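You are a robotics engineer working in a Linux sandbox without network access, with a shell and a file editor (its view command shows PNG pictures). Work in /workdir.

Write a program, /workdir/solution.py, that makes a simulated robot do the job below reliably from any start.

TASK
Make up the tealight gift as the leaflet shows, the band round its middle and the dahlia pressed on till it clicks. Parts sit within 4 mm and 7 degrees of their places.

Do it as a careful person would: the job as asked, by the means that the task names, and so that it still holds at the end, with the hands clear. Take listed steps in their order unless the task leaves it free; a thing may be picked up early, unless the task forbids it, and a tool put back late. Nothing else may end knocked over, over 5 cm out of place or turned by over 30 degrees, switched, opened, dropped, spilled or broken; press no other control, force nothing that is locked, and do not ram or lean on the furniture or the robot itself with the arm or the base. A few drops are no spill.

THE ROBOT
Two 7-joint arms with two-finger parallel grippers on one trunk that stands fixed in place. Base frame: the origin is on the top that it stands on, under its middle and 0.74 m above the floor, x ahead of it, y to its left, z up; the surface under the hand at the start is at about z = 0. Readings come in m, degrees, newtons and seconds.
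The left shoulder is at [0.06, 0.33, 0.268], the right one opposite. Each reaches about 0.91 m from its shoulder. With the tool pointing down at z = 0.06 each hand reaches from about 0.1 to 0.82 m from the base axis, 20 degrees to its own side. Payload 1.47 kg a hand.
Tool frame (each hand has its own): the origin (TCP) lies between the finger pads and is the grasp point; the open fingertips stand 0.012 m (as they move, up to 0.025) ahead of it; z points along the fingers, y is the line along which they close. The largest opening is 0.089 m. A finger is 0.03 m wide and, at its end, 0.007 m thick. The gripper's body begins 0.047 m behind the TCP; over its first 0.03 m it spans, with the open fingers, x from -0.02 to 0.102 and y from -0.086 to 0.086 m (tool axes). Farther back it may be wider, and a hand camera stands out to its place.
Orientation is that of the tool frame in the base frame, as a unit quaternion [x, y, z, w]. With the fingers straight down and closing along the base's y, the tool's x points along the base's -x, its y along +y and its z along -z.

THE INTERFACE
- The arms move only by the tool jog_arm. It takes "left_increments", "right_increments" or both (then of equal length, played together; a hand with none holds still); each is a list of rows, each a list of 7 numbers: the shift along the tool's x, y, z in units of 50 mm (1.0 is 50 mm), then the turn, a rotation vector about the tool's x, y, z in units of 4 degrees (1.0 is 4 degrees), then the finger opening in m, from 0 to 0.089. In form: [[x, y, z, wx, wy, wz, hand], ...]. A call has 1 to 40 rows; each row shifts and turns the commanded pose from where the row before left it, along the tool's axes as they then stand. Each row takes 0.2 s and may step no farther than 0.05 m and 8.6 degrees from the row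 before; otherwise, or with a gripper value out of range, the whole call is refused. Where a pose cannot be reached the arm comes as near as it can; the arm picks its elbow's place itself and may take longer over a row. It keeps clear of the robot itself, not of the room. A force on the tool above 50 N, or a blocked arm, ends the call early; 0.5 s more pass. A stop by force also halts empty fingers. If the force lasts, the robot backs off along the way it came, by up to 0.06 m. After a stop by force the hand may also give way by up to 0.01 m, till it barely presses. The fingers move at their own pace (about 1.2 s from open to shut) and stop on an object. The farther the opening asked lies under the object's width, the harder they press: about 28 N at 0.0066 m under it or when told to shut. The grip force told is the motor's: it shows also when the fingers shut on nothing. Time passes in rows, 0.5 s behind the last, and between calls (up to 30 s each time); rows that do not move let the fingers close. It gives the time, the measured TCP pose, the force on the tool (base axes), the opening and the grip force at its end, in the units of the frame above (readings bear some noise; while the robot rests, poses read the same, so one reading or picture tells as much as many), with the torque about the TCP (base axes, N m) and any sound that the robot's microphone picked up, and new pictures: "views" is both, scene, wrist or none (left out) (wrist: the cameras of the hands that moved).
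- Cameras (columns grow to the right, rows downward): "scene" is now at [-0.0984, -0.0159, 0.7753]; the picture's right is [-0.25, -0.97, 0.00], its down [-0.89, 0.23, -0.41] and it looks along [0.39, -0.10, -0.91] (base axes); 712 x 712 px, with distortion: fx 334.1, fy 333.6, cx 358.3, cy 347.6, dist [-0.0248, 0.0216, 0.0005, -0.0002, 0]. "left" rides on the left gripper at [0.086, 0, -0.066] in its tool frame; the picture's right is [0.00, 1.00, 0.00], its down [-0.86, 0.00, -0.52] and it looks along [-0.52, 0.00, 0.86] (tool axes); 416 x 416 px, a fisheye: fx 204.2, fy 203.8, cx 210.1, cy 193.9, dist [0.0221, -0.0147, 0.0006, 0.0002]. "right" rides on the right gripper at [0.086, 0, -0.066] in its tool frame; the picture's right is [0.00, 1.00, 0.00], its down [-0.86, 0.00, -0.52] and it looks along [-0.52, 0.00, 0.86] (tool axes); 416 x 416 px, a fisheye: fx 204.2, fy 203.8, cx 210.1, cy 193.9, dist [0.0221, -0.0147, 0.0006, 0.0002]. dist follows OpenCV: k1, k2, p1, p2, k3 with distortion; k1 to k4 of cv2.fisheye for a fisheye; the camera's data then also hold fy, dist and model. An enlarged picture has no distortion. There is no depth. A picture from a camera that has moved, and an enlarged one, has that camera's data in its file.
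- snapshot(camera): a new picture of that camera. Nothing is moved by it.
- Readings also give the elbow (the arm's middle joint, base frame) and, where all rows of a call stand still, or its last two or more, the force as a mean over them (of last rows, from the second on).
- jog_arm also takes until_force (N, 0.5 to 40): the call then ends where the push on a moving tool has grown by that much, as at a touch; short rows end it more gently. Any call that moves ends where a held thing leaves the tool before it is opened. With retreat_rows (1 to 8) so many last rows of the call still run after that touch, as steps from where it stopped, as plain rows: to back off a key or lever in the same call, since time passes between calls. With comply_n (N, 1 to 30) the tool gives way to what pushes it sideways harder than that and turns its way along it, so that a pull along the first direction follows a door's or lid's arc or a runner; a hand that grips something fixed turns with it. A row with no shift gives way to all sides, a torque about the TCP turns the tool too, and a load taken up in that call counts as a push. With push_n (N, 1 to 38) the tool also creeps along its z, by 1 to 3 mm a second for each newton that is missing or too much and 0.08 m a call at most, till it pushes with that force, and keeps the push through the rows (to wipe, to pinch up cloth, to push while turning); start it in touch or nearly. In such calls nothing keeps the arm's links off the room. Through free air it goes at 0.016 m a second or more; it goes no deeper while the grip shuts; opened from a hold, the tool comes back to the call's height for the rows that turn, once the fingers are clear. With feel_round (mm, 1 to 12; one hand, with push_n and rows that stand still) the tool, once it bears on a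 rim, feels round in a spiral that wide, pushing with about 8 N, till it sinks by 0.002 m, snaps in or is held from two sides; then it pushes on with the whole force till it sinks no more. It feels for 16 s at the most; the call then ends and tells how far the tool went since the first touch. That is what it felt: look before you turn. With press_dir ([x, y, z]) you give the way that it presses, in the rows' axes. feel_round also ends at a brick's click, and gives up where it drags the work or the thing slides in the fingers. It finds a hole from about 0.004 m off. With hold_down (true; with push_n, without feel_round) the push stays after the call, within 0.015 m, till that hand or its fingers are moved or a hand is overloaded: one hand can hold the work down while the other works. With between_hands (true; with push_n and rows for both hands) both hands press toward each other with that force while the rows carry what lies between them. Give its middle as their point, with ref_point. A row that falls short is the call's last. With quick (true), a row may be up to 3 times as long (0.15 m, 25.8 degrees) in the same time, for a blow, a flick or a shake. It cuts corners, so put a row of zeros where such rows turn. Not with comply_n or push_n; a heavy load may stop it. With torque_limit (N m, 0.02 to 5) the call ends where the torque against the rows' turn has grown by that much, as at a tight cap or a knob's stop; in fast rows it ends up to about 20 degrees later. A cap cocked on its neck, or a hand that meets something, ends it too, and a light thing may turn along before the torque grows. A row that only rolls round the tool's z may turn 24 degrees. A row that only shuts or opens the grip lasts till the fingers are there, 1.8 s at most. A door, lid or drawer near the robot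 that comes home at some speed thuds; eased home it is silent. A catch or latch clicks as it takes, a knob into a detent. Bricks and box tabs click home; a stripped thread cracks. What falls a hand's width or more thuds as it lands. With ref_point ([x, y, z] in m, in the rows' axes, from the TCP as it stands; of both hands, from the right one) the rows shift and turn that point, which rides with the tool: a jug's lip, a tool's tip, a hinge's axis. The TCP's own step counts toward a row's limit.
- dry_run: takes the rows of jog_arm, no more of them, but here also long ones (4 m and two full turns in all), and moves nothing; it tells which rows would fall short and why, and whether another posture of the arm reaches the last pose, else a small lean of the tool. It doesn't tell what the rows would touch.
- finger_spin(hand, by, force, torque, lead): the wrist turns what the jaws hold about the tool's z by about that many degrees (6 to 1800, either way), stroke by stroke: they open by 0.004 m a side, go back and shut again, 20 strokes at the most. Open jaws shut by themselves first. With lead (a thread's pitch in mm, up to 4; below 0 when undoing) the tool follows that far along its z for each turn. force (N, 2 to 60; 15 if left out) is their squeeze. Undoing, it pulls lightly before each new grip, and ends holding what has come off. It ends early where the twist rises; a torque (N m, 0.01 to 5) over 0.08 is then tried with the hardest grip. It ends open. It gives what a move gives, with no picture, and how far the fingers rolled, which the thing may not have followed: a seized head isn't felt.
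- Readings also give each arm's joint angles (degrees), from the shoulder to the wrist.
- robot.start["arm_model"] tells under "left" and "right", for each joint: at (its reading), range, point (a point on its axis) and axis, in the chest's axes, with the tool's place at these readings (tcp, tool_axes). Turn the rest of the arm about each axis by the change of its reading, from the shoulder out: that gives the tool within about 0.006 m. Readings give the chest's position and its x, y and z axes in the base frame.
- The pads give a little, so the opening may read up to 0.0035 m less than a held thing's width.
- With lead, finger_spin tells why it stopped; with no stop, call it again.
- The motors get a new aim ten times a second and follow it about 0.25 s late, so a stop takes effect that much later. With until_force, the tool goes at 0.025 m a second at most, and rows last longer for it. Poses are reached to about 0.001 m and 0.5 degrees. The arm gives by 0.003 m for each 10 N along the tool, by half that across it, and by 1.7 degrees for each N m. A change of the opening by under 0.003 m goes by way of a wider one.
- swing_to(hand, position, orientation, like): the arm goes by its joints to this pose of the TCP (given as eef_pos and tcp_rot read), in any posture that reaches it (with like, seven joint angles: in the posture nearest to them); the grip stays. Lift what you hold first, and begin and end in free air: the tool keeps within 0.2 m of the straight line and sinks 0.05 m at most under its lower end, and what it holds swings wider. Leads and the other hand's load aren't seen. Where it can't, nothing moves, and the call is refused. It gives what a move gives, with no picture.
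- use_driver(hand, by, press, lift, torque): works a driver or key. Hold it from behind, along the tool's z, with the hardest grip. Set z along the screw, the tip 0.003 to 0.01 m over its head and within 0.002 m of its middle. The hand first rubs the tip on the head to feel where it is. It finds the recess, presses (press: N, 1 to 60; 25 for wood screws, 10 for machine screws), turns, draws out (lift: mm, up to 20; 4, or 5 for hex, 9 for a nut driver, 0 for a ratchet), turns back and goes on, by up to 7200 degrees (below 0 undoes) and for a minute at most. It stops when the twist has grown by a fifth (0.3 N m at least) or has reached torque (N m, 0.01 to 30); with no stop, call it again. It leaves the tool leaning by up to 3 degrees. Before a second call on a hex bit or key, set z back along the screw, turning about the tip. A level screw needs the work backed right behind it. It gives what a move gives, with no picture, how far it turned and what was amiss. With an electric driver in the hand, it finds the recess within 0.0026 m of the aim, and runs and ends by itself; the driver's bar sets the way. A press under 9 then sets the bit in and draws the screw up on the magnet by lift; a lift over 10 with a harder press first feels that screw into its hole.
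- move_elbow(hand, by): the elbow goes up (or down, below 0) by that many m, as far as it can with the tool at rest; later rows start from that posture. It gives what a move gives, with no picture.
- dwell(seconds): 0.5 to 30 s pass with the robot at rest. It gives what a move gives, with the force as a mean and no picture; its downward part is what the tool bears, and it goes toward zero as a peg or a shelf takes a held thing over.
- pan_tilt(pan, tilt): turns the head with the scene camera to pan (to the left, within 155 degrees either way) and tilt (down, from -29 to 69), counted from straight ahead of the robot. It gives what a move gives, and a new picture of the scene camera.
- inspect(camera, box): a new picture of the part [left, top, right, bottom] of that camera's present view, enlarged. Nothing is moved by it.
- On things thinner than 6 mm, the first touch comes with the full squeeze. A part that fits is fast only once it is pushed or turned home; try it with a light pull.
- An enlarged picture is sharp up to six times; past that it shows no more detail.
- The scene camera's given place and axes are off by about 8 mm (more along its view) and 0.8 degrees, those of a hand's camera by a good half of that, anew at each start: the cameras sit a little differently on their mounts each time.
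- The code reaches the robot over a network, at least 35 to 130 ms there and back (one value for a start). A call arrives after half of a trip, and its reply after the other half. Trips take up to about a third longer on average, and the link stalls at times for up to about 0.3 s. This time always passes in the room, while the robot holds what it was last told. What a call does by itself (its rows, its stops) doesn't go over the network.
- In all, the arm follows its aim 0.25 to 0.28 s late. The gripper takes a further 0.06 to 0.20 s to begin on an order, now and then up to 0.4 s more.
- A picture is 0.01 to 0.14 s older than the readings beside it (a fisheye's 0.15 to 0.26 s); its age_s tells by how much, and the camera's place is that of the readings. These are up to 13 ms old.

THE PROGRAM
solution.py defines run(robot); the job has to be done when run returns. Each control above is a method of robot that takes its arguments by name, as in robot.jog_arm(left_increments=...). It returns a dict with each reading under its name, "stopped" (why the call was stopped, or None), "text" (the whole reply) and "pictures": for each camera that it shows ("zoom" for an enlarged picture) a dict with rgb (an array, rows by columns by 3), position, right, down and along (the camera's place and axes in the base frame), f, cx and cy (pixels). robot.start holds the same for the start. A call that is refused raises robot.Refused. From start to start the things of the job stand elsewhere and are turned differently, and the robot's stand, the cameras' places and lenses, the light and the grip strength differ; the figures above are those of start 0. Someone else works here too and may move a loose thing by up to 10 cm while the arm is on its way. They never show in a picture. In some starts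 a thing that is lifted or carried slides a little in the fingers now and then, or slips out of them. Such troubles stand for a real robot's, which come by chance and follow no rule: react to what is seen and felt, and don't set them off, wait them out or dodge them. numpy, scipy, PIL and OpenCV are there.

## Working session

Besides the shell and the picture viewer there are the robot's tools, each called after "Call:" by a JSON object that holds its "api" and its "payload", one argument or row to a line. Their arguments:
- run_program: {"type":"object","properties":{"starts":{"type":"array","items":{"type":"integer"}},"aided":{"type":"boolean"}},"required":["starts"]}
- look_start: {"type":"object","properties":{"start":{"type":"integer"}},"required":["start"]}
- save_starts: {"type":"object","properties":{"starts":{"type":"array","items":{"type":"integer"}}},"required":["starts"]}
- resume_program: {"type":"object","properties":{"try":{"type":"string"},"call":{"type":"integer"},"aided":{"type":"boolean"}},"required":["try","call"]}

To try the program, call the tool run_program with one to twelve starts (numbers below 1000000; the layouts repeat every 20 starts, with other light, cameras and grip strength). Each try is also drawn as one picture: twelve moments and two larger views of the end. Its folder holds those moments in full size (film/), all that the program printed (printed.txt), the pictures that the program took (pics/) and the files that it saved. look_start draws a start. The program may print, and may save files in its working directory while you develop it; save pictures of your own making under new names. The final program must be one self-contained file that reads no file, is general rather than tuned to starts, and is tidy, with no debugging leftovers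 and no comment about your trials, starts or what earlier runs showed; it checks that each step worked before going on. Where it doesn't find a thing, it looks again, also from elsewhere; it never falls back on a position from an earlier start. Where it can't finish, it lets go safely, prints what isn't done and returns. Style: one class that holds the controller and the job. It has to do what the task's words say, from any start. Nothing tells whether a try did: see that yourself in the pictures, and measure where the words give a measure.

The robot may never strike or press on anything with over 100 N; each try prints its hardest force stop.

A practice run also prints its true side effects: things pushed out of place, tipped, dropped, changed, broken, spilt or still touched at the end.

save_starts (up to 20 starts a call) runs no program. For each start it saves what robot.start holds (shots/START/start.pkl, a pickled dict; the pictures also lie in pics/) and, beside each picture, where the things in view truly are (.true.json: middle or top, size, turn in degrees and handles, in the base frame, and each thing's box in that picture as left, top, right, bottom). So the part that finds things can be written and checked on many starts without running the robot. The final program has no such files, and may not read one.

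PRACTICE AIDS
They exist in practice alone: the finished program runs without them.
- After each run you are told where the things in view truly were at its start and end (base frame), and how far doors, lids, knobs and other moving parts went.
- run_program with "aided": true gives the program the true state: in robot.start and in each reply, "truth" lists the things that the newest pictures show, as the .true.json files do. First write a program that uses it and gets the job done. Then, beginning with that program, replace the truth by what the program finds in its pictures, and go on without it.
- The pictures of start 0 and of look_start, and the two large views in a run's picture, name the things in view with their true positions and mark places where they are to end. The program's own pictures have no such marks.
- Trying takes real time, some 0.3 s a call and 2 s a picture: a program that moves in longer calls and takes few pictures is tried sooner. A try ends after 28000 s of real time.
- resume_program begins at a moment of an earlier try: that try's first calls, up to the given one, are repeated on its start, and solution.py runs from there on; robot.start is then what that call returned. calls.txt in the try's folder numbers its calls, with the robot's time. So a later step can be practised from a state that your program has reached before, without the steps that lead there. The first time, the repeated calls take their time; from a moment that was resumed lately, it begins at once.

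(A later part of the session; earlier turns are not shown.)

Call:
{"api": "run_program", "payload": {
  "starts": [2011,2012,2013,2014,2015,2016,2017,2018,2019,2020]
}}

```text
start 2011: the program ran to its end; ended at 502 s after 381 calls; force stops 0; side effects: none; picture: runs/050_start2011/film.png
truly, at the start (base frame, m): slim card tray middle [0.204, 0.055, 0.018], turned 89.0 degrees; peach tealight middle [0.361, 0.138, 0.017], turned -81.0 degrees; ivory tealight middle [0.372, 0.202, 0.017], turned -116.0 degrees; ivory tealight middle [0.318, 0.3, 0.017], turned 133.0 degrees; peach tealight middle [0.196, 0.307, 0.017], turned 101.0 degrees; slim flowered lid middle [0.117, 0.02, 0.014], turned 101.0 degrees; ribbon band middle [0.237, -0.192, 0.023], turned 99.0 degrees; paper dahlia middle [0.4, -0.169, 0.016], turned -42.0 degrees; leaflet middle [0.584, -0.063, 0.133], turned -91.0 degrees; black project board middle [0.291, -0.034, 0.004], turned -91.0 degrees
truly, at the end (base frame, m): slim card tray middle [0.327, 0.0, 0.02], turned 89.0 degrees; peach tealight middle [0.329, 0.059, 0.02], turned -81.0 degrees; ivory tealight middle [0.327, 0.019, 0.02], turned -118.0 degrees; ivory tealight middle [0.327, -0.021, 0.02], turned 132.0 degrees; peach tealight middle [0.326, -0.061, 0.02], turned 175.0 degrees; slim flowered lid middle [0.328, 0.0, 0.023], turned 89.0 degrees; ribbon band middle [0.328, 0.0, 0.023], turned 89.0 degrees; paper dahlia middle [0.328, 0.0, 0.042], turned -32.0 degrees
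The gift is made up.

start 2012: the program ran to its end; ended at 534 s after 429 calls; force stops 0; side effects: none; picture: runs/050_start2012/film.png
truly, at the start (base frame, m): slim card tray middle [0.212, -0.148, 0.018], turned 16.0 degrees; peach tealight middle [0.208, 0.059, 0.017], turned 105.0 degrees; ivory tealight middle [0.446, 0.062, 0.017], turned -93.0 degrees; ivory tealight middle [0.308, -0.019, 0.017], turned -22.0 degrees; peach tealight middle [0.293, 0.044, 0.017], turned 85.0 degrees; slim flowered lid middle [0.452, -0.353, 0.016], turned 89.0 degrees; ribbon band middle [0.223, -0.046, 0.023], turned -26.0 degrees; paper dahlia middle [0.359, -0.197, 0.016], turned -83.0 degrees; leaflet middle [0.634, -0.1, 0.133], turned -90.0 degrees; black project board middle [0.35, -0.101, 0.004], turned -89.0 degrees
truly, at the end (base frame, m): slim card tray middle [0.37, 0.121, 0.02], turned 91.0 degrees; peach tealight middle [0.371, 0.061, 0.02], turned 105.0 degrees; ivory tealight middle [0.37, 0.14, 0.02], turned -92.0 degrees; ivory tealight middle [0.372, 0.099, 0.02], turned -22.0 degrees; peach tealight middle [0.369, 0.181, 0.02], turned 84.0 degrees; slim flowered lid middle [0.37, 0.121, 0.023], turned 91.0 degrees; ribbon band middle [0.37, 0.121, 0.023], turned -88.0 degrees; paper dahlia middle [0.37, 0.121, 0.042], turned -89.0 degrees
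Trouble with the band: the band slipped out of the fingers.
Trouble with the dahlia: the fingers missed the dahlia.
The gift is made up.

start 2013: the program ran to its end; ended at 626 s after 464 calls; force stops 0; side effects: none; picture: runs/050_start2013/film.png
truly, at the start (base frame, m): slim card tray middle [0.291, 0.148, 0.018], turned 143.0 degrees; peach tealight middle [0.357, -0.143, 0.017], turned -2.0 degrees; ivory tealight middle [0.357, 0.296, 0.017], turned 107.0 degrees; ivory tealight middle [0.436, -0.056, 0.017], turned 81.0 degrees; peach tealight middle [0.462, 0.197, 0.017], turned -68.0 degrees; slim flowered lid middle [0.197, -0.142, 0.016], turned 92.0 degrees; ribbon band middle [0.423, -0.304, 0.023], turned -145.0 degrees; paper dahlia middle [0.392, -0.213, 0.016], turned -105.0 degrees; black project board middle [0.359, -0.027, 0.004], turned -90.0 degrees; leaflet middle [0.634, -0.05, 0.133], turned -90.0 degrees
truly, at the end (base frame, m): slim card tray middle [0.329, 0.002, 0.02], turned 90.0 degrees; peach tealight middle [0.329, -0.058, 0.02], turned -2.0 degrees; ivory tealight middle [0.329, -0.018, 0.02], turned 107.0 degrees; ivory tealight middle [0.329, 0.024, 0.02], turned 78.0 degrees; peach tealight middle [0.329, 0.063, 0.02], turned -68.0 degrees; slim flowered lid middle [0.328, 0.002, 0.023], turned 90.0 degrees; ribbon band middle [0.329, 0.002, 0.023], turned -90.0 degrees; paper dahlia middle [0.329, 0.002, 0.042], turned -120.0 degrees
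Trouble with the tray: the fingers missed the tray.
Trouble with the tray: the tray slipped out of the fingers.
Trouble with the ivory tealights: the ivory slipped out of the fingers.
The gift is made up.

start 2014: the program ran to its end; ended at 515 s after 399 calls; force stops 0; side effects: none; picture: runs/050_start2014/film.png
truly, at the start (base frame, m): slim card tray middle [0.307, -0.173, 0.018], turned -114.0 degrees; peach tealight middle [0.345, 0.051, 0.017], turned -85.0 degrees; ivory tealight middle [0.368, 0.263, 0.017], turned 33.0 degrees; ivory tealight middle [0.233, -0.027, 0.017], turned 172.0 degrees; peach tealight middle [0.318, 0.199, 0.017], turned -157.0 degrees; slim flowered lid middle [0.438, -0.123, 0.016], turned -94.0 degrees; ribbon band middle [0.438, -0.347, 0.023], turned 94.0 degrees; paper dahlia middle [0.311, -0.352, 0.016], turned 120.0 degrees; leaflet middle [0.624, -0.114, 0.133], turned -88.0 degrees; black project board middle [0.346, -0.078, 0.004], turned -90.0 degrees
truly, at the end (base frame, m): slim card tray middle [0.329, -0.081, 0.02], turned -92.0 degrees; peach tealight middle [0.327, -0.14, 0.02], turned -88.0 degrees; ivory tealight middle [0.329, -0.061, 0.02], turned 31.0 degrees; ivory tealight middle [0.328, -0.1, 0.02], turned 168.0 degrees; peach tealight middle [0.331, -0.021, 0.02], turned -159.0 degrees; slim flowered lid middle [0.329, -0.08, 0.023], turned -92.0 degrees; ribbon band middle [0.33, -0.079, 0.023], turned 89.0 degrees; paper dahlia middle [0.33, -0.079, 0.042], turned 120.0 degrees
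Trouble with the peach tealights: the fingers missed the peach.
The gift is made up.

start 2015: the program ran to its end; ended at 627 s after 464 calls; force stops 0; side effects: none; picture: runs/050_start2015/film.png
truly, at the start (base frame, m): slim card tray middle [0.229, -0.258, 0.018], turned -51.0 degrees; peach tealight middle [0.34, 0.067, 0.017], turned 139.0 degrees; ivory tealight middle [0.367, 0.173, 0.017], turned -38.0 degrees; ivory tealight middle [0.288, 0.354, 0.017], turned -126.0 degrees; peach tealight middle [0.203, 0.138, 0.017], turned -180.0 degrees; slim flowered lid middle [0.379, -0.043, 0.016], turned 12.0 degrees; ribbon band middle [0.212, -0.058, 0.023], turned 29.0 degrees; paper dahlia middle [0.387, -0.315, 0.016], turned -38.0 degrees; black project board middle [0.361, 0.0, 0.004], turned -90.0 degrees; leaflet middle [0.634, 0.0, 0.133], turned -90.0 degrees
truly, at the end (base frame, m): slim card tray middle [0.329, -0.082, 0.02], turned -90.0 degrees; peach tealight middle [0.329, -0.142, 0.02], turned 140.0 degrees; ivory tealight middle [0.328, -0.101, 0.02], turned -38.0 degrees; ivory tealight middle [0.33, -0.062, 0.02], turned -125.0 degrees; peach tealight middle [0.328, -0.022, 0.02], turned -180.0 degrees; slim flowered lid middle [0.329, -0.082, 0.023], turned 90.0 degrees; ribbon band middle [0.329, -0.083, 0.023], turned 90.0 degrees; paper dahlia middle [0.329, -0.083, 0.042], turned -30.0 degrees
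Trouble with the tray: the fingers missed the tray.
The gift is made up.

start 2016: the program ran to its end; ended at 505 s after 382 calls; force stops 0; side effects: none; picture: runs/050_start2016/film.png
truly, at the start (base frame, m): slim card tray middle [0.371, -0.272, 0.018], turned -88.0 degrees; peach tealight middle [0.424, 0.1, 0.017], turned 3.0 degrees; ivory tealight middle [0.151, 0.19, 0.017], turned 101.0 degrees; ivory tealight middle [0.34, 0.112, 0.017], turned 3.0 degrees; peach tealight middle [0.218, 0.205, 0.017], turned 162.0 degrees; slim flowered lid middle [0.298, 0.0, 0.016], turned -130.0 degrees; ribbon band middle [0.263, -0.347, 0.023], turned 90.0 degrees; paper dahlia middle [0.145, -0.131, 0.016], turned 162.0 degrees; leaflet middle [0.576, -0.08, 0.133], turned -90.0 degrees; black project board middle [0.296, -0.063, 0.004], turned -90.0 degrees
truly, at the end (base frame, m): slim card tray middle [0.371, -0.119, 0.02], turned -89.0 degrees; peach tealight middle [0.372, -0.179, 0.02], turned 4.0 degrees; ivory tealight middle [0.371, -0.097, 0.02], turned 102.0 degrees; ivory tealight middle [0.372, -0.138, 0.02], turned 3.0 degrees; peach tealight middle [0.371, -0.059, 0.02], turned 148.0 degrees; slim flowered lid middle [0.372, -0.119, 0.023], turned -89.0 degrees; ribbon band middle [0.371, -0.119, 0.023], turned 91.0 degrees; paper dahlia middle [0.371, -0.119, 0.042], turned 151.0 degrees
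Trouble with the ivory tealights: the fingers missed the ivory.
The gift is made up.

start 2017: the program ran to its end; ended at 542 s after 409 calls; force stops 0; side effects: none; picture: runs/050_start2017/film.png
truly, at the start (base frame, m): slim card tray middle [0.24, -0.198, 0.018], turned -113.0 degrees; peach tealight middle [0.385, 0.34, 0.017], turned 167.0 degrees; ivory tealight middle [0.207, -0.02, 0.017], turned -22.0 degrees; ivory tealight middle [0.318, 0.085, 0.017], turned 113.0 degrees; peach tealight middle [0.473, 0.135, 0.017], turned -52.0 degrees; slim flowered lid middle [0.452, -0.031, 0.016], turned 127.0 degrees; ribbon band middle [0.168, 0.089, 0.013], turned 165.0 degrees; paper dahlia middle [0.351, -0.217, 0.016], turned 16.0 degrees; black project board middle [0.361, 0.0, 0.004], turned -90.0 degrees; leaflet middle [0.634, 0.0, 0.133], turned -90.0 degrees
truly, at the end (base frame, m): slim card tray middle [0.298, -0.06, 0.02], turned -90.0 degrees; peach tealight middle [0.299, -0.12, 0.02], turned 168.0 degrees; ivory tealight middle [0.299, -0.04, 0.02], turned -22.0 degrees; ivory tealight middle [0.298, -0.081, 0.02], turned 113.0 degrees; peach tealight middle [0.298, 0.0, 0.02], turned -52.0 degrees; slim flowered lid middle [0.299, -0.059, 0.023], turned 90.0 degrees; ribbon band middle [0.298, -0.061, 0.023], turned 90.0 degrees; paper dahlia middle [0.298, -0.061, 0.042], turned 0.0 degrees
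The gift is made up.

start 2018: the program ran to its end; ended at 445 s after 346 calls; force stops 0; side effects: none; picture: runs/050_start2018/film.png
truly, at the start (base frame, m): slim card tray middle [0.193, -0.28, 0.018], turned 101.0 degrees; peach tealight middle [0.193, 0.091, 0.017], turned -40.0 degrees; ivory tealight middle [0.237, 0.249, 0.017], turned -37.0 degrees; ivory tealight middle [0.433, 0.098, 0.017], turned -150.0 degrees; peach tealight middle [0.441, 0.193, 0.017], turned -12.0 degrees; slim flowered lid middle [0.219, -0.059, 0.016], turned -87.0 degrees; ribbon band middle [0.272, -0.297, 0.023], turned -153.0 degrees; paper dahlia middle [0.399, -0.058, 0.016], turned 104.0 degrees; black project board middle [0.347, -0.05, 0.004], turned -90.0 degrees; leaflet middle [0.634, -0.1, 0.133], turned -90.0 degrees
truly, at the end (base frame, m): slim card tray middle [0.313, 0.001, 0.02], turned 91.0 degrees; peach tealight middle [0.313, -0.058, 0.02], turned -39.0 degrees; ivory tealight middle [0.313, 0.021, 0.02], turned -36.0 degrees; ivory tealight middle [0.312, -0.018, 0.02], turned -148.0 degrees; peach tealight middle [0.312, 0.061, 0.02], turned -12.0 degrees; slim flowered lid middle [0.313, 0.001, 0.023], turned -89.0 degrees; ribbon band middle [0.312, 0.002, 0.023], turned -90.0 degrees; paper dahlia middle [0.312, 0.002, 0.042], turned 90.0 degrees
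The gift is made up.

start 2019: the program ran to its end; ended at 477 s after 386 calls; force stops 0; side effects: none; picture: runs/050_start2019/film.png
truly, at the start (base frame, m): slim card tray middle [0.225, -0.036, 0.018], turned 111.0 degrees; peach tealight middle [0.404, 0.141, 0.017], turned 80.0 degrees; ivory tealight middle [0.171, 0.288, 0.017], turned 153.0 degrees; ivory tealight middle [0.385, 0.076, 0.017], turned -146.0 degrees; peach tealight middle [0.317, -0.077, 0.017], turned -166.0 degrees; slim flowered lid middle [0.406, -0.078, 0.016], turned 100.0 degrees; ribbon band middle [0.315, -0.2, 0.023], turned -18.0 degrees; paper dahlia middle [0.191, -0.186, 0.016], turned 18.0 degrees; leaflet middle [0.584, -0.05, 0.133], turned -90.0 degrees; black project board middle [0.306, -0.049, 0.004], turned -90.0 degrees
truly, at the end (base frame, m): slim card tray middle [0.3, 0.121, 0.02], turned 90.0 degrees; peach tealight middle [0.299, 0.061, 0.02], turned 80.0 degrees; ivory tealight middle [0.3, 0.142, 0.02], turned 138.0 degrees; ivory tealight middle [0.3, 0.101, 0.02], turned -146.0 degrees; peach tealight middle [0.299, 0.181, 0.02], turned -167.0 degrees; slim flowered lid middle [0.3, 0.121, 0.023], turned 90.0 degrees; ribbon band middle [0.3, 0.121, 0.023], turned -90.0 degrees; paper dahlia middle [0.3, 0.121, 0.042], turned 30.0 degrees
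The gift is made up.

start 2020: the program ran to its end; ended at 474 s after 346 calls; force stops 0; side effects: none; picture: runs/050_start2020/film.png
truly, at the start (base frame, m): slim card tray middle [0.215, -0.205, 0.018], turned -20.0 degrees; peach tealight middle [0.214, 0.212, 0.017], turned 100.0 degrees; ivory tealight middle [0.374, 0.253, 0.017], turned 179.0 degrees; ivory tealight middle [0.212, 0.042, 0.017], turned -32.0 degrees; peach tealight middle [0.456, 0.17, 0.017], turned 54.0 degrees; slim flowered lid middle [0.477, -0.251, 0.016], turned 97.0 degrees; ribbon band middle [0.342, -0.306, 0.023], turned 168.0 degrees; paper dahlia middle [0.282, -0.378, 0.016], turned 177.0 degrees; black project board middle [0.361, -0.1, 0.004], turned -90.0 degrees; leaflet middle [0.634, -0.1, 0.133], turned -90.0 degrees
truly, at the end (base frame, m): slim card tray middle [0.327, -0.002, 0.02], turned -90.0 degrees; peach tealight middle [0.328, -0.061, 0.02], turned 102.0 degrees; ivory tealight middle [0.328, -0.022, 0.02], turned 179.0 degrees; ivory tealight middle [0.327, 0.018, 0.02], turned -33.0 degrees; peach tealight middle [0.327, 0.058, 0.02], turned 56.0 degrees; slim flowered lid middle [0.328, -0.002, 0.023], turned 90.0 degrees; ribbon band middle [0.327, -0.002, 0.023], turned 90.0 degrees; paper dahlia middle [0.327, -0.002, 0.042], turned -180.0 degrees
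The gift is made up.
```

Call:
{"api": "run_program", "payload": {
  "starts": [2001,2002,2003,2004,2005,2006,2007,2008,2009,2010]
}}

```text
start 2001: the program ran to its end; ended at 542 s after 427 calls; force stops 0; side effects: none; picture: runs/051_start2001/film.png
truly, at the start (base frame, m): slim card tray middle [0.21, -0.175, 0.018], turned 102.0 degrees; peach tealight middle [0.313, -0.233, 0.017], turned -46.0 degrees; ivory tealight middle [0.415, 0.143, 0.017], turned -4.0 degrees; ivory tealight middle [0.362, 0.226, 0.017], turned 55.0 degrees; peach tealight middle [0.419, 0.078, 0.017], turned -97.0 degrees; slim flowered lid middle [0.431, -0.046, 0.016], turned -44.0 degrees; ribbon band middle [0.311, -0.164, 0.023], turned 121.0 degrees; paper dahlia middle [0.392, -0.293, 0.016], turned -180.0 degrees; black project board middle [0.346, -0.133, 0.004], turned -91.0 degrees; leaflet middle [0.633, -0.121, 0.133], turned -91.0 degrees
truly, at the end (base frame, m): slim card tray middle [0.299, 0.0, 0.02], turned 89.0 degrees; peach tealight middle [0.299, -0.061, 0.02], turned -47.0 degrees; ivory tealight middle [0.299, 0.019, 0.02], turned -6.0 degrees; ivory tealight middle [0.299, -0.021, 0.02], turned 55.0 degrees; peach tealight middle [0.3, 0.059, 0.02], turned -146.0 degrees; slim flowered lid middle [0.3, 0.0, 0.023], turned -91.0 degrees; ribbon band middle [0.299, 0.0, 0.023], turned 89.0 degrees; paper dahlia middle [0.299, 0.0, 0.042], turned 179.0 degrees
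Trouble with the peach tealights: the fingers missed the peach.
The gift is made up.

start 2002: the program ran to its end; ended at 511 s after 365 calls; force stops 0; side effects: none; picture: runs/051_start2002/film.png
truly, at the start (base frame, m): slim card tray middle [0.193, -0.016, 0.018], turned -59.0 degrees; peach tealight middle [0.454, 0.141, 0.017], turned 72.0 degrees; ivory tealight middle [0.458, 0.065, 0.017], turned 171.0 degrees; ivory tealight middle [0.399, -0.154, 0.017], turned 165.0 degrees; peach tealight middle [0.244, 0.169, 0.017], turned -100.0 degrees; slim flowered lid middle [0.42, -0.332, 0.016], turned -46.0 degrees; ribbon band middle [0.303, -0.225, 0.023], turned -147.0 degrees; paper dahlia middle [0.224, -0.272, 0.016], turned 132.0 degrees; leaflet middle [0.634, -0.1, 0.133], turned -90.0 degrees; black project board middle [0.355, -0.086, 0.004], turned -90.0 degrees
truly, at the end (base frame, m): slim card tray middle [0.328, 0.0, 0.02], turned -90.0 degrees; peach tealight middle [0.328, -0.06, 0.02], turned 72.0 degrees; ivory tealight middle [0.328, 0.021, 0.02], turned 170.0 degrees; ivory tealight middle [0.328, -0.02, 0.02], turned 166.0 degrees; peach tealight middle [0.329, 0.06, 0.02], turned -100.0 degrees; slim flowered lid middle [0.328, 0.0, 0.023], turned -90.0 degrees; ribbon band middle [0.329, 0.0, 0.023], turned -90.0 degrees; paper dahlia middle [0.329, 0.0, 0.042], turned 120.0 degrees
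The gift is made up.

start 2003: the program ran to its end; ended at 495 s after 374 calls; force stops 0; side effects: none; picture: runs/051_start2003/film.png
truly, at the start (base frame, m): slim card tray middle [0.19, -0.157, 0.018], turned 6.0 degrees; peach tealight middle [0.435, -0.138, 0.017], turned -99.0 degrees; ivory tealight middle [0.277, 0.253, 0.017], turned -29.0 degrees; ivory tealight middle [0.32, -0.196, 0.017], turned 94.0 degrees; peach tealight middle [0.202, 0.031, 0.017], turned -78.0 degrees; slim flowered lid middle [0.412, -0.01, 0.016], turned 95.0 degrees; ribbon band middle [0.325, -0.112, 0.023], turned -163.0 degrees; paper dahlia middle [0.27, -0.331, 0.016], turned -127.0 degrees; leaflet middle [0.585, -0.087, 0.133], turned -91.0 degrees; black project board middle [0.304, -0.064, 0.004], turned -89.0 degrees
truly, at the end (base frame, m): slim card tray middle [0.299, 0.043, 0.02], turned 91.0 degrees; peach tealight middle [0.301, -0.017, 0.02], turned -100.0 degrees; ivory tealight middle [0.299, 0.062, 0.02], turned -29.0 degrees; ivory tealight middle [0.299, 0.024, 0.02], turned 95.0 degrees; peach tealight middle [0.298, 0.103, 0.02], turned -78.0 degrees; slim flowered lid middle [0.299, 0.042, 0.023], turned 91.0 degrees; ribbon band middle [0.3, 0.042, 0.023], turned -89.0 degrees; paper dahlia middle [0.3, 0.042, 0.042], turned -119.0 degrees
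The gift is made up.

start 2004: the program ran to its end; ended at 565 s after 401 calls; force stops 0; side effects: none; picture: runs/051_start2004/film.png
truly, at the start (base frame, m): slim card tray middle [0.301, -0.118, 0.018], turned -61.0 degrees; peach tealight middle [0.259, 0.256, 0.017], turned 45.0 degrees; ivory tealight middle [0.196, -0.008, 0.015], turned 38.0 degrees; ivory tealight middle [0.214, 0.122, 0.017], turned 17.0 degrees; peach tealight middle [0.385, 0.19, 0.017], turned 145.0 degrees; slim flowered lid middle [0.351, 0.049, 0.016], turned 36.0 degrees; ribbon band middle [0.492, -0.221, 0.023], turned 45.0 degrees; paper dahlia middle [0.19, -0.201, 0.011], turned 122.0 degrees; black project board middle [0.361, -0.1, 0.004], turned -90.0 degrees; leaflet middle [0.634, -0.1, 0.133], turned -90.0 degrees
truly, at the end (base frame, m): slim card tray middle [0.371, -0.121, 0.02], turned -93.0 degrees; peach tealight middle [0.374, -0.061, 0.02], turned 43.0 degrees; ivory tealight middle [0.371, -0.141, 0.02], turned 32.0 degrees; ivory tealight middle [0.373, -0.101, 0.02], turned 12.0 degrees; peach tealight middle [0.37, -0.18, 0.02], turned 142.0 degrees; slim flowered lid middle [0.371, -0.121, 0.023], turned 87.0 degrees; ribbon band middle [0.372, -0.12, 0.023], turned 89.0 degrees; paper dahlia middle [0.372, -0.12, 0.042], turned 150.0 degrees
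The gift is made up.

start 2005: the program ran to its end; ended at 456 s after 355 calls; force stops 0; side effects: none; picture: runs/051_start2005/film.png
truly, at the start (base frame, m): slim card tray middle [0.192, 0.189, 0.018], turned -93.0 degrees; peach tealight middle [0.197, 0.006, 0.017], turned 107.0 degrees; ivory tealight middle [0.309, 0.35, 0.017], turned 14.0 degrees; ivory tealight middle [0.322, -0.078, 0.017], turned 65.0 degrees; peach tealight middle [0.307, 0.192, 0.017], turned -8.0 degrees; slim flowered lid middle [0.429, 0.114, 0.016], turned 128.0 degrees; ribbon band middle [0.468, -0.057, 0.023], turned -85.0 degrees; paper dahlia middle [0.221, -0.204, 0.016], turned 21.0 degrees; leaflet middle [0.632, 0.059, 0.133], turned -90.0 degrees; black project board middle [0.346, 0.064, 0.004], turned -89.0 degrees
truly, at the end (base frame, m): slim card tray middle [0.3, 0.037, 0.02], turned -87.0 degrees; peach tealight middle [0.302, -0.023, 0.02], turned 109.0 degrees; ivory tealight middle [0.298, 0.056, 0.02], turned 16.0 degrees; ivory tealight middle [0.301, 0.017, 0.02], turned 67.0 degrees; peach tealight middle [0.297, 0.097, 0.02], turned -6.0 degrees; slim flowered lid middle [0.299, 0.037, 0.023], turned 93.0 degrees; ribbon band middle [0.3, 0.037, 0.023], turned -88.0 degrees; paper dahlia middle [0.3, 0.037, 0.042], turned 32.0 degrees
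The gift is made up.

start 2006: the program ran to its end; ended at 652 s after 480 calls; force stops 0; side effects: none; picture: runs/051_start2006/film.png
truly, at the start (base frame, m): slim card tray middle [0.461, -0.197, 0.018], turned -67.0 degrees; peach tealight middle [0.25, 0.095, 0.017], turned -134.0 degrees; ivory tealight middle [0.205, 0.208, 0.017], turned 20.0 degrees; ivory tealight middle [0.418, 0.241, 0.017], turned 125.0 degrees; peach tealight middle [0.271, 0.18, 0.017], turned -56.0 degrees; slim flowered lid middle [0.4, 0.028, 0.016], turned -79.0 degrees; ribbon band middle [0.244, 0.0, 0.023], turned 138.0 degrees; paper dahlia middle [0.325, -0.258, 0.016], turned 123.0 degrees; black project board middle [0.353, 0.011, 0.004], turned -89.0 degrees; leaflet middle [0.634, 0.0, 0.133], turned -90.0 degrees
truly, at the end (base frame, m): slim card tray middle [0.315, -0.118, 0.02], turned -90.0 degrees; peach tealight middle [0.316, -0.177, 0.02], turned -133.0 degrees; ivory tealight middle [0.316, -0.138, 0.02], turned 20.0 degrees; ivory tealight middle [0.315, -0.098, 0.02], turned 169.0 degrees; peach tealight middle [0.315, -0.059, 0.02], turned -79.0 degrees; slim flowered lid middle [0.315, -0.119, 0.023], turned -90.0 degrees; ribbon band middle [0.315, -0.119, 0.023], turned 91.0 degrees; paper dahlia middle [0.315, -0.119, 0.042], turned 121.0 degrees
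Trouble with the peach tealights: the peach slipped out of the fingers.
Trouble with the ivory tealights: the ivory slipped out of the fingers.
The gift is made up.

start 2007: the program ran to its end; ended at 568 s after 423 calls; force stops 0; side effects: none; picture: runs/051_start2007/film.png
truly, at the start (base frame, m): slim card tray middle [0.462, -0.113, 0.018], turned 86.0 degrees; peach tealight middle [0.22, -0.044, 0.017], turned -120.0 degrees; ivory tealight middle [0.202, 0.215, 0.017], turned -11.0 degrees; ivory tealight middle [0.428, 0.241, 0.017], turned -103.0 degrees; peach tealight middle [0.284, 0.069, 0.017], turned 161.0 degrees; slim flowered lid middle [0.438, 0.075, 0.016], turned 70.0 degrees; ribbon band middle [0.375, -0.289, 0.023], turned 22.0 degrees; paper dahlia middle [0.35, -0.139, 0.016], turned -84.0 degrees; leaflet middle [0.634, -0.1, 0.133], turned -90.0 degrees; black project board middle [0.342, -0.067, 0.004], turned -93.0 degrees
truly, at the end (base frame, m): slim card tray middle [0.371, 0.002, 0.02], turned 87.0 degrees; peach tealight middle [0.369, -0.058, 0.02], turned -123.0 degrees; ivory tealight middle [0.37, -0.018, 0.02], turned -14.0 degrees; ivory tealight middle [0.372, 0.023, 0.02], turned -105.0 degrees; peach tealight middle [0.375, 0.061, 0.02], turned 159.0 degrees; slim flowered lid middle [0.371, 0.001, 0.023], turned 87.0 degrees; ribbon band middle [0.371, 0.002, 0.023], turned 88.0 degrees; paper dahlia middle [0.371, 0.002, 0.042], turned -92.0 degrees
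Trouble with the peach tealights: the tray is not where it was.
The gift is made up.

start 2008: the program ran to its end; ended at 524 s after 384 calls; force stops 0; side effects: none; picture: runs/051_start2008/film.png
truly, at the start (base frame, m): slim card tray middle [0.406, -0.077, 0.018], turned 95.0 degrees; peach tealight middle [0.218, 0.142, 0.017], turned 82.0 degrees; ivory tealight middle [0.206, 0.338, 0.017], turned 6.0 degrees; ivory tealight middle [0.198, 0.051, 0.016], turned 94.0 degrees; peach tealight middle [0.195, 0.268, 0.015], turned -156.0 degrees; slim flowered lid middle [0.431, 0.279, 0.016], turned 89.0 degrees; ribbon band middle [0.446, -0.222, 0.023], turned 102.0 degrees; paper dahlia middle [0.266, -0.085, 0.016], turned -110.0 degrees; black project board middle [0.361, 0.05, 0.004], turned -90.0 degrees; leaflet middle [0.634, 0.05, 0.133], turned -90.0 degrees
truly, at the end (base frame, m): slim card tray middle [0.371, -0.001, 0.02], turned 90.0 degrees; peach tealight middle [0.371, -0.06, 0.02], turned 81.0 degrees; ivory tealight middle [0.37, 0.02, 0.02], turned 52.0 degrees; ivory tealight middle [0.372, -0.021, 0.02], turned 96.0 degrees; peach tealight middle [0.37, 0.059, 0.02], turned -157.0 degrees; slim flowered lid middle [0.371, 0.0, 0.023], turned 90.0 degrees; ribbon band middle [0.371, -0.001, 0.023], turned 90.0 degrees; paper dahlia middle [0.371, -0.001, 0.042], turned -120.0 degrees
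The gift is made up.

start 2009: the program ran to its end; ended at 483 s after 364 calls; force stops 0; side effects: none; picture: runs/051_start2009/film.png
truly, at the start (base frame, m): slim card tray middle [0.426, 0.052, 0.018], turned 13.0 degrees; peach tealight middle [0.367, 0.171, 0.017], turned -58.0 degrees; ivory tealight middle [0.439, 0.133, 0.017], turned 56.0 degrees; ivory tealight middle [0.44, 0.241, 0.017], turned 25.0 degrees; peach tealight middle [0.419, -0.047, 0.017], turned -28.0 degrees; slim flowered lid middle [0.191, -0.139, 0.016], turned -117.0 degrees; ribbon band middle [0.461, -0.131, 0.023], turned 178.0 degrees; paper dahlia middle [0.303, -0.188, 0.016], turned 102.0 degrees; leaflet middle [0.634, 0.0, 0.133], turned -90.0 degrees; black project board middle [0.359, -0.031, 0.004], turned -90.0 degrees
truly, at the end (base frame, m): slim card tray middle [0.328, 0.0, 0.02], turned 90.0 degrees; peach tealight middle [0.329, 0.059, 0.02], turned -58.0 degrees; ivory tealight middle [0.328, -0.02, 0.02], turned 56.0 degrees; ivory tealight middle [0.328, 0.02, 0.02], turned 25.0 degrees; peach tealight middle [0.328, -0.061, 0.02], turned -30.0 degrees; slim flowered lid middle [0.328, 0.0, 0.023], turned -90.0 degrees; ribbon band middle [0.329, 0.0, 0.023], turned 89.0 degrees; paper dahlia middle [0.329, 0.0, 0.042], turned 89.0 degrees
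The gift is made up.

start 2010: the program ran to its end; ended at 601 s after 448 calls; force stops 0; side effects: none; picture: runs/051_start2010/film.png
truly, at the start (base frame, m): slim card tray middle [0.449, 0.066, 0.018], turned -91.0 degrees; peach tealight middle [0.293, 0.244, 0.017], turned -79.0 degrees; ivory tealight middle [0.142, 0.161, 0.014], turned -171.0 degrees; ivory tealight middle [0.205, 0.055, 0.017], turned -1.0 degrees; peach tealight middle [0.379, 0.102, 0.017], turned -32.0 degrees; slim flowered lid middle [0.219, -0.189, 0.016], turned -176.0 degrees; ribbon band middle [0.434, -0.168, 0.023], turned -71.0 degrees; paper dahlia middle [0.228, -0.331, 0.016], turned 125.0 degrees; leaflet middle [0.584, -0.05, 0.133], turned -90.0 degrees; black project board middle [0.311, -0.05, 0.004], turned -90.0 degrees
truly, at the end (base frame, m): slim card tray middle [0.345, -0.04, 0.02], turned -91.0 degrees; peach tealight middle [0.343, -0.1, 0.02], turned -80.0 degrees; ivory tealight middle [0.344, -0.06, 0.02], turned 172.0 degrees; ivory tealight middle [0.345, -0.021, 0.02], turned -1.0 degrees; peach tealight middle [0.346, 0.019, 0.02], turned -34.0 degrees; slim flowered lid middle [0.345, -0.04, 0.023], turned -92.0 degrees; ribbon band middle [0.345, -0.04, 0.023], turned -90.0 degrees; paper dahlia middle [0.345, -0.04, 0.042], turned 120.0 degrees
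Trouble with the ivory tealights: the fingers missed the ivory.
Trouble with the lid: the lid slipped out of the fingers.
The gift is made up.
```

View /workdir/runs/051_start2010/film.png

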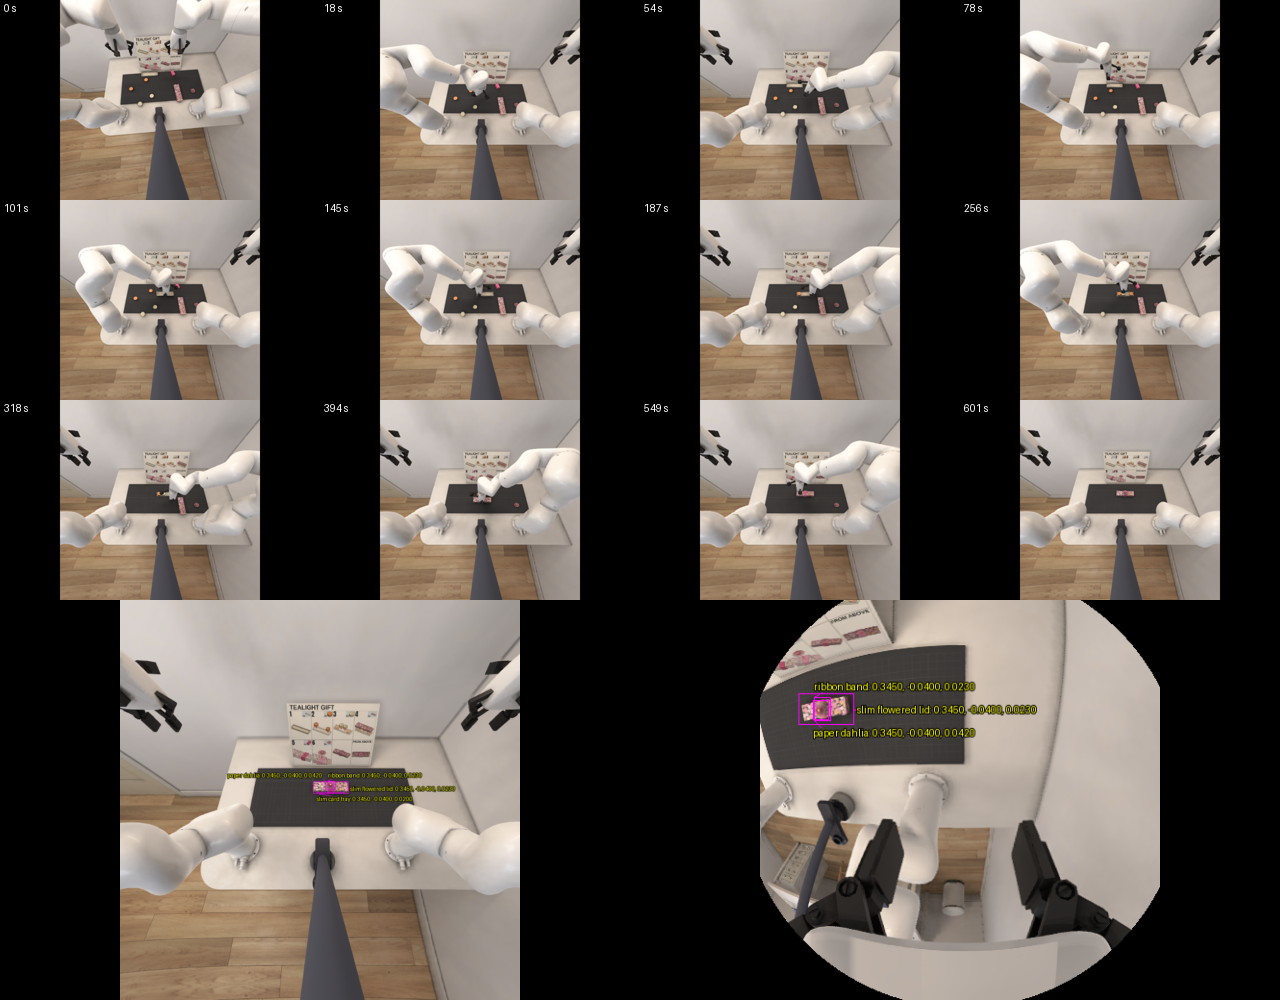

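```bash
cd /workdir; md5sum solution.py runs/051_start2010/solution.py runs/050_start2011/solution.py; cat runs/05[01]_*/printed.txt | sed -E 's/.*: the (fingers missed|.* slipped|.* is not where).*/\1/; s/.* slipped/slipped/' | sort | uniq -c
```

```text
26876643499484582471545a3804b428  solution.py
26876643499484582471545a3804b428  runs/051_start2010/solution.py
26876643499484582471545a3804b428  runs/050_start2011/solution.py
     20 The gift is made up.
      7 fingers missed
      6 slipped
      1 tray is not where
```

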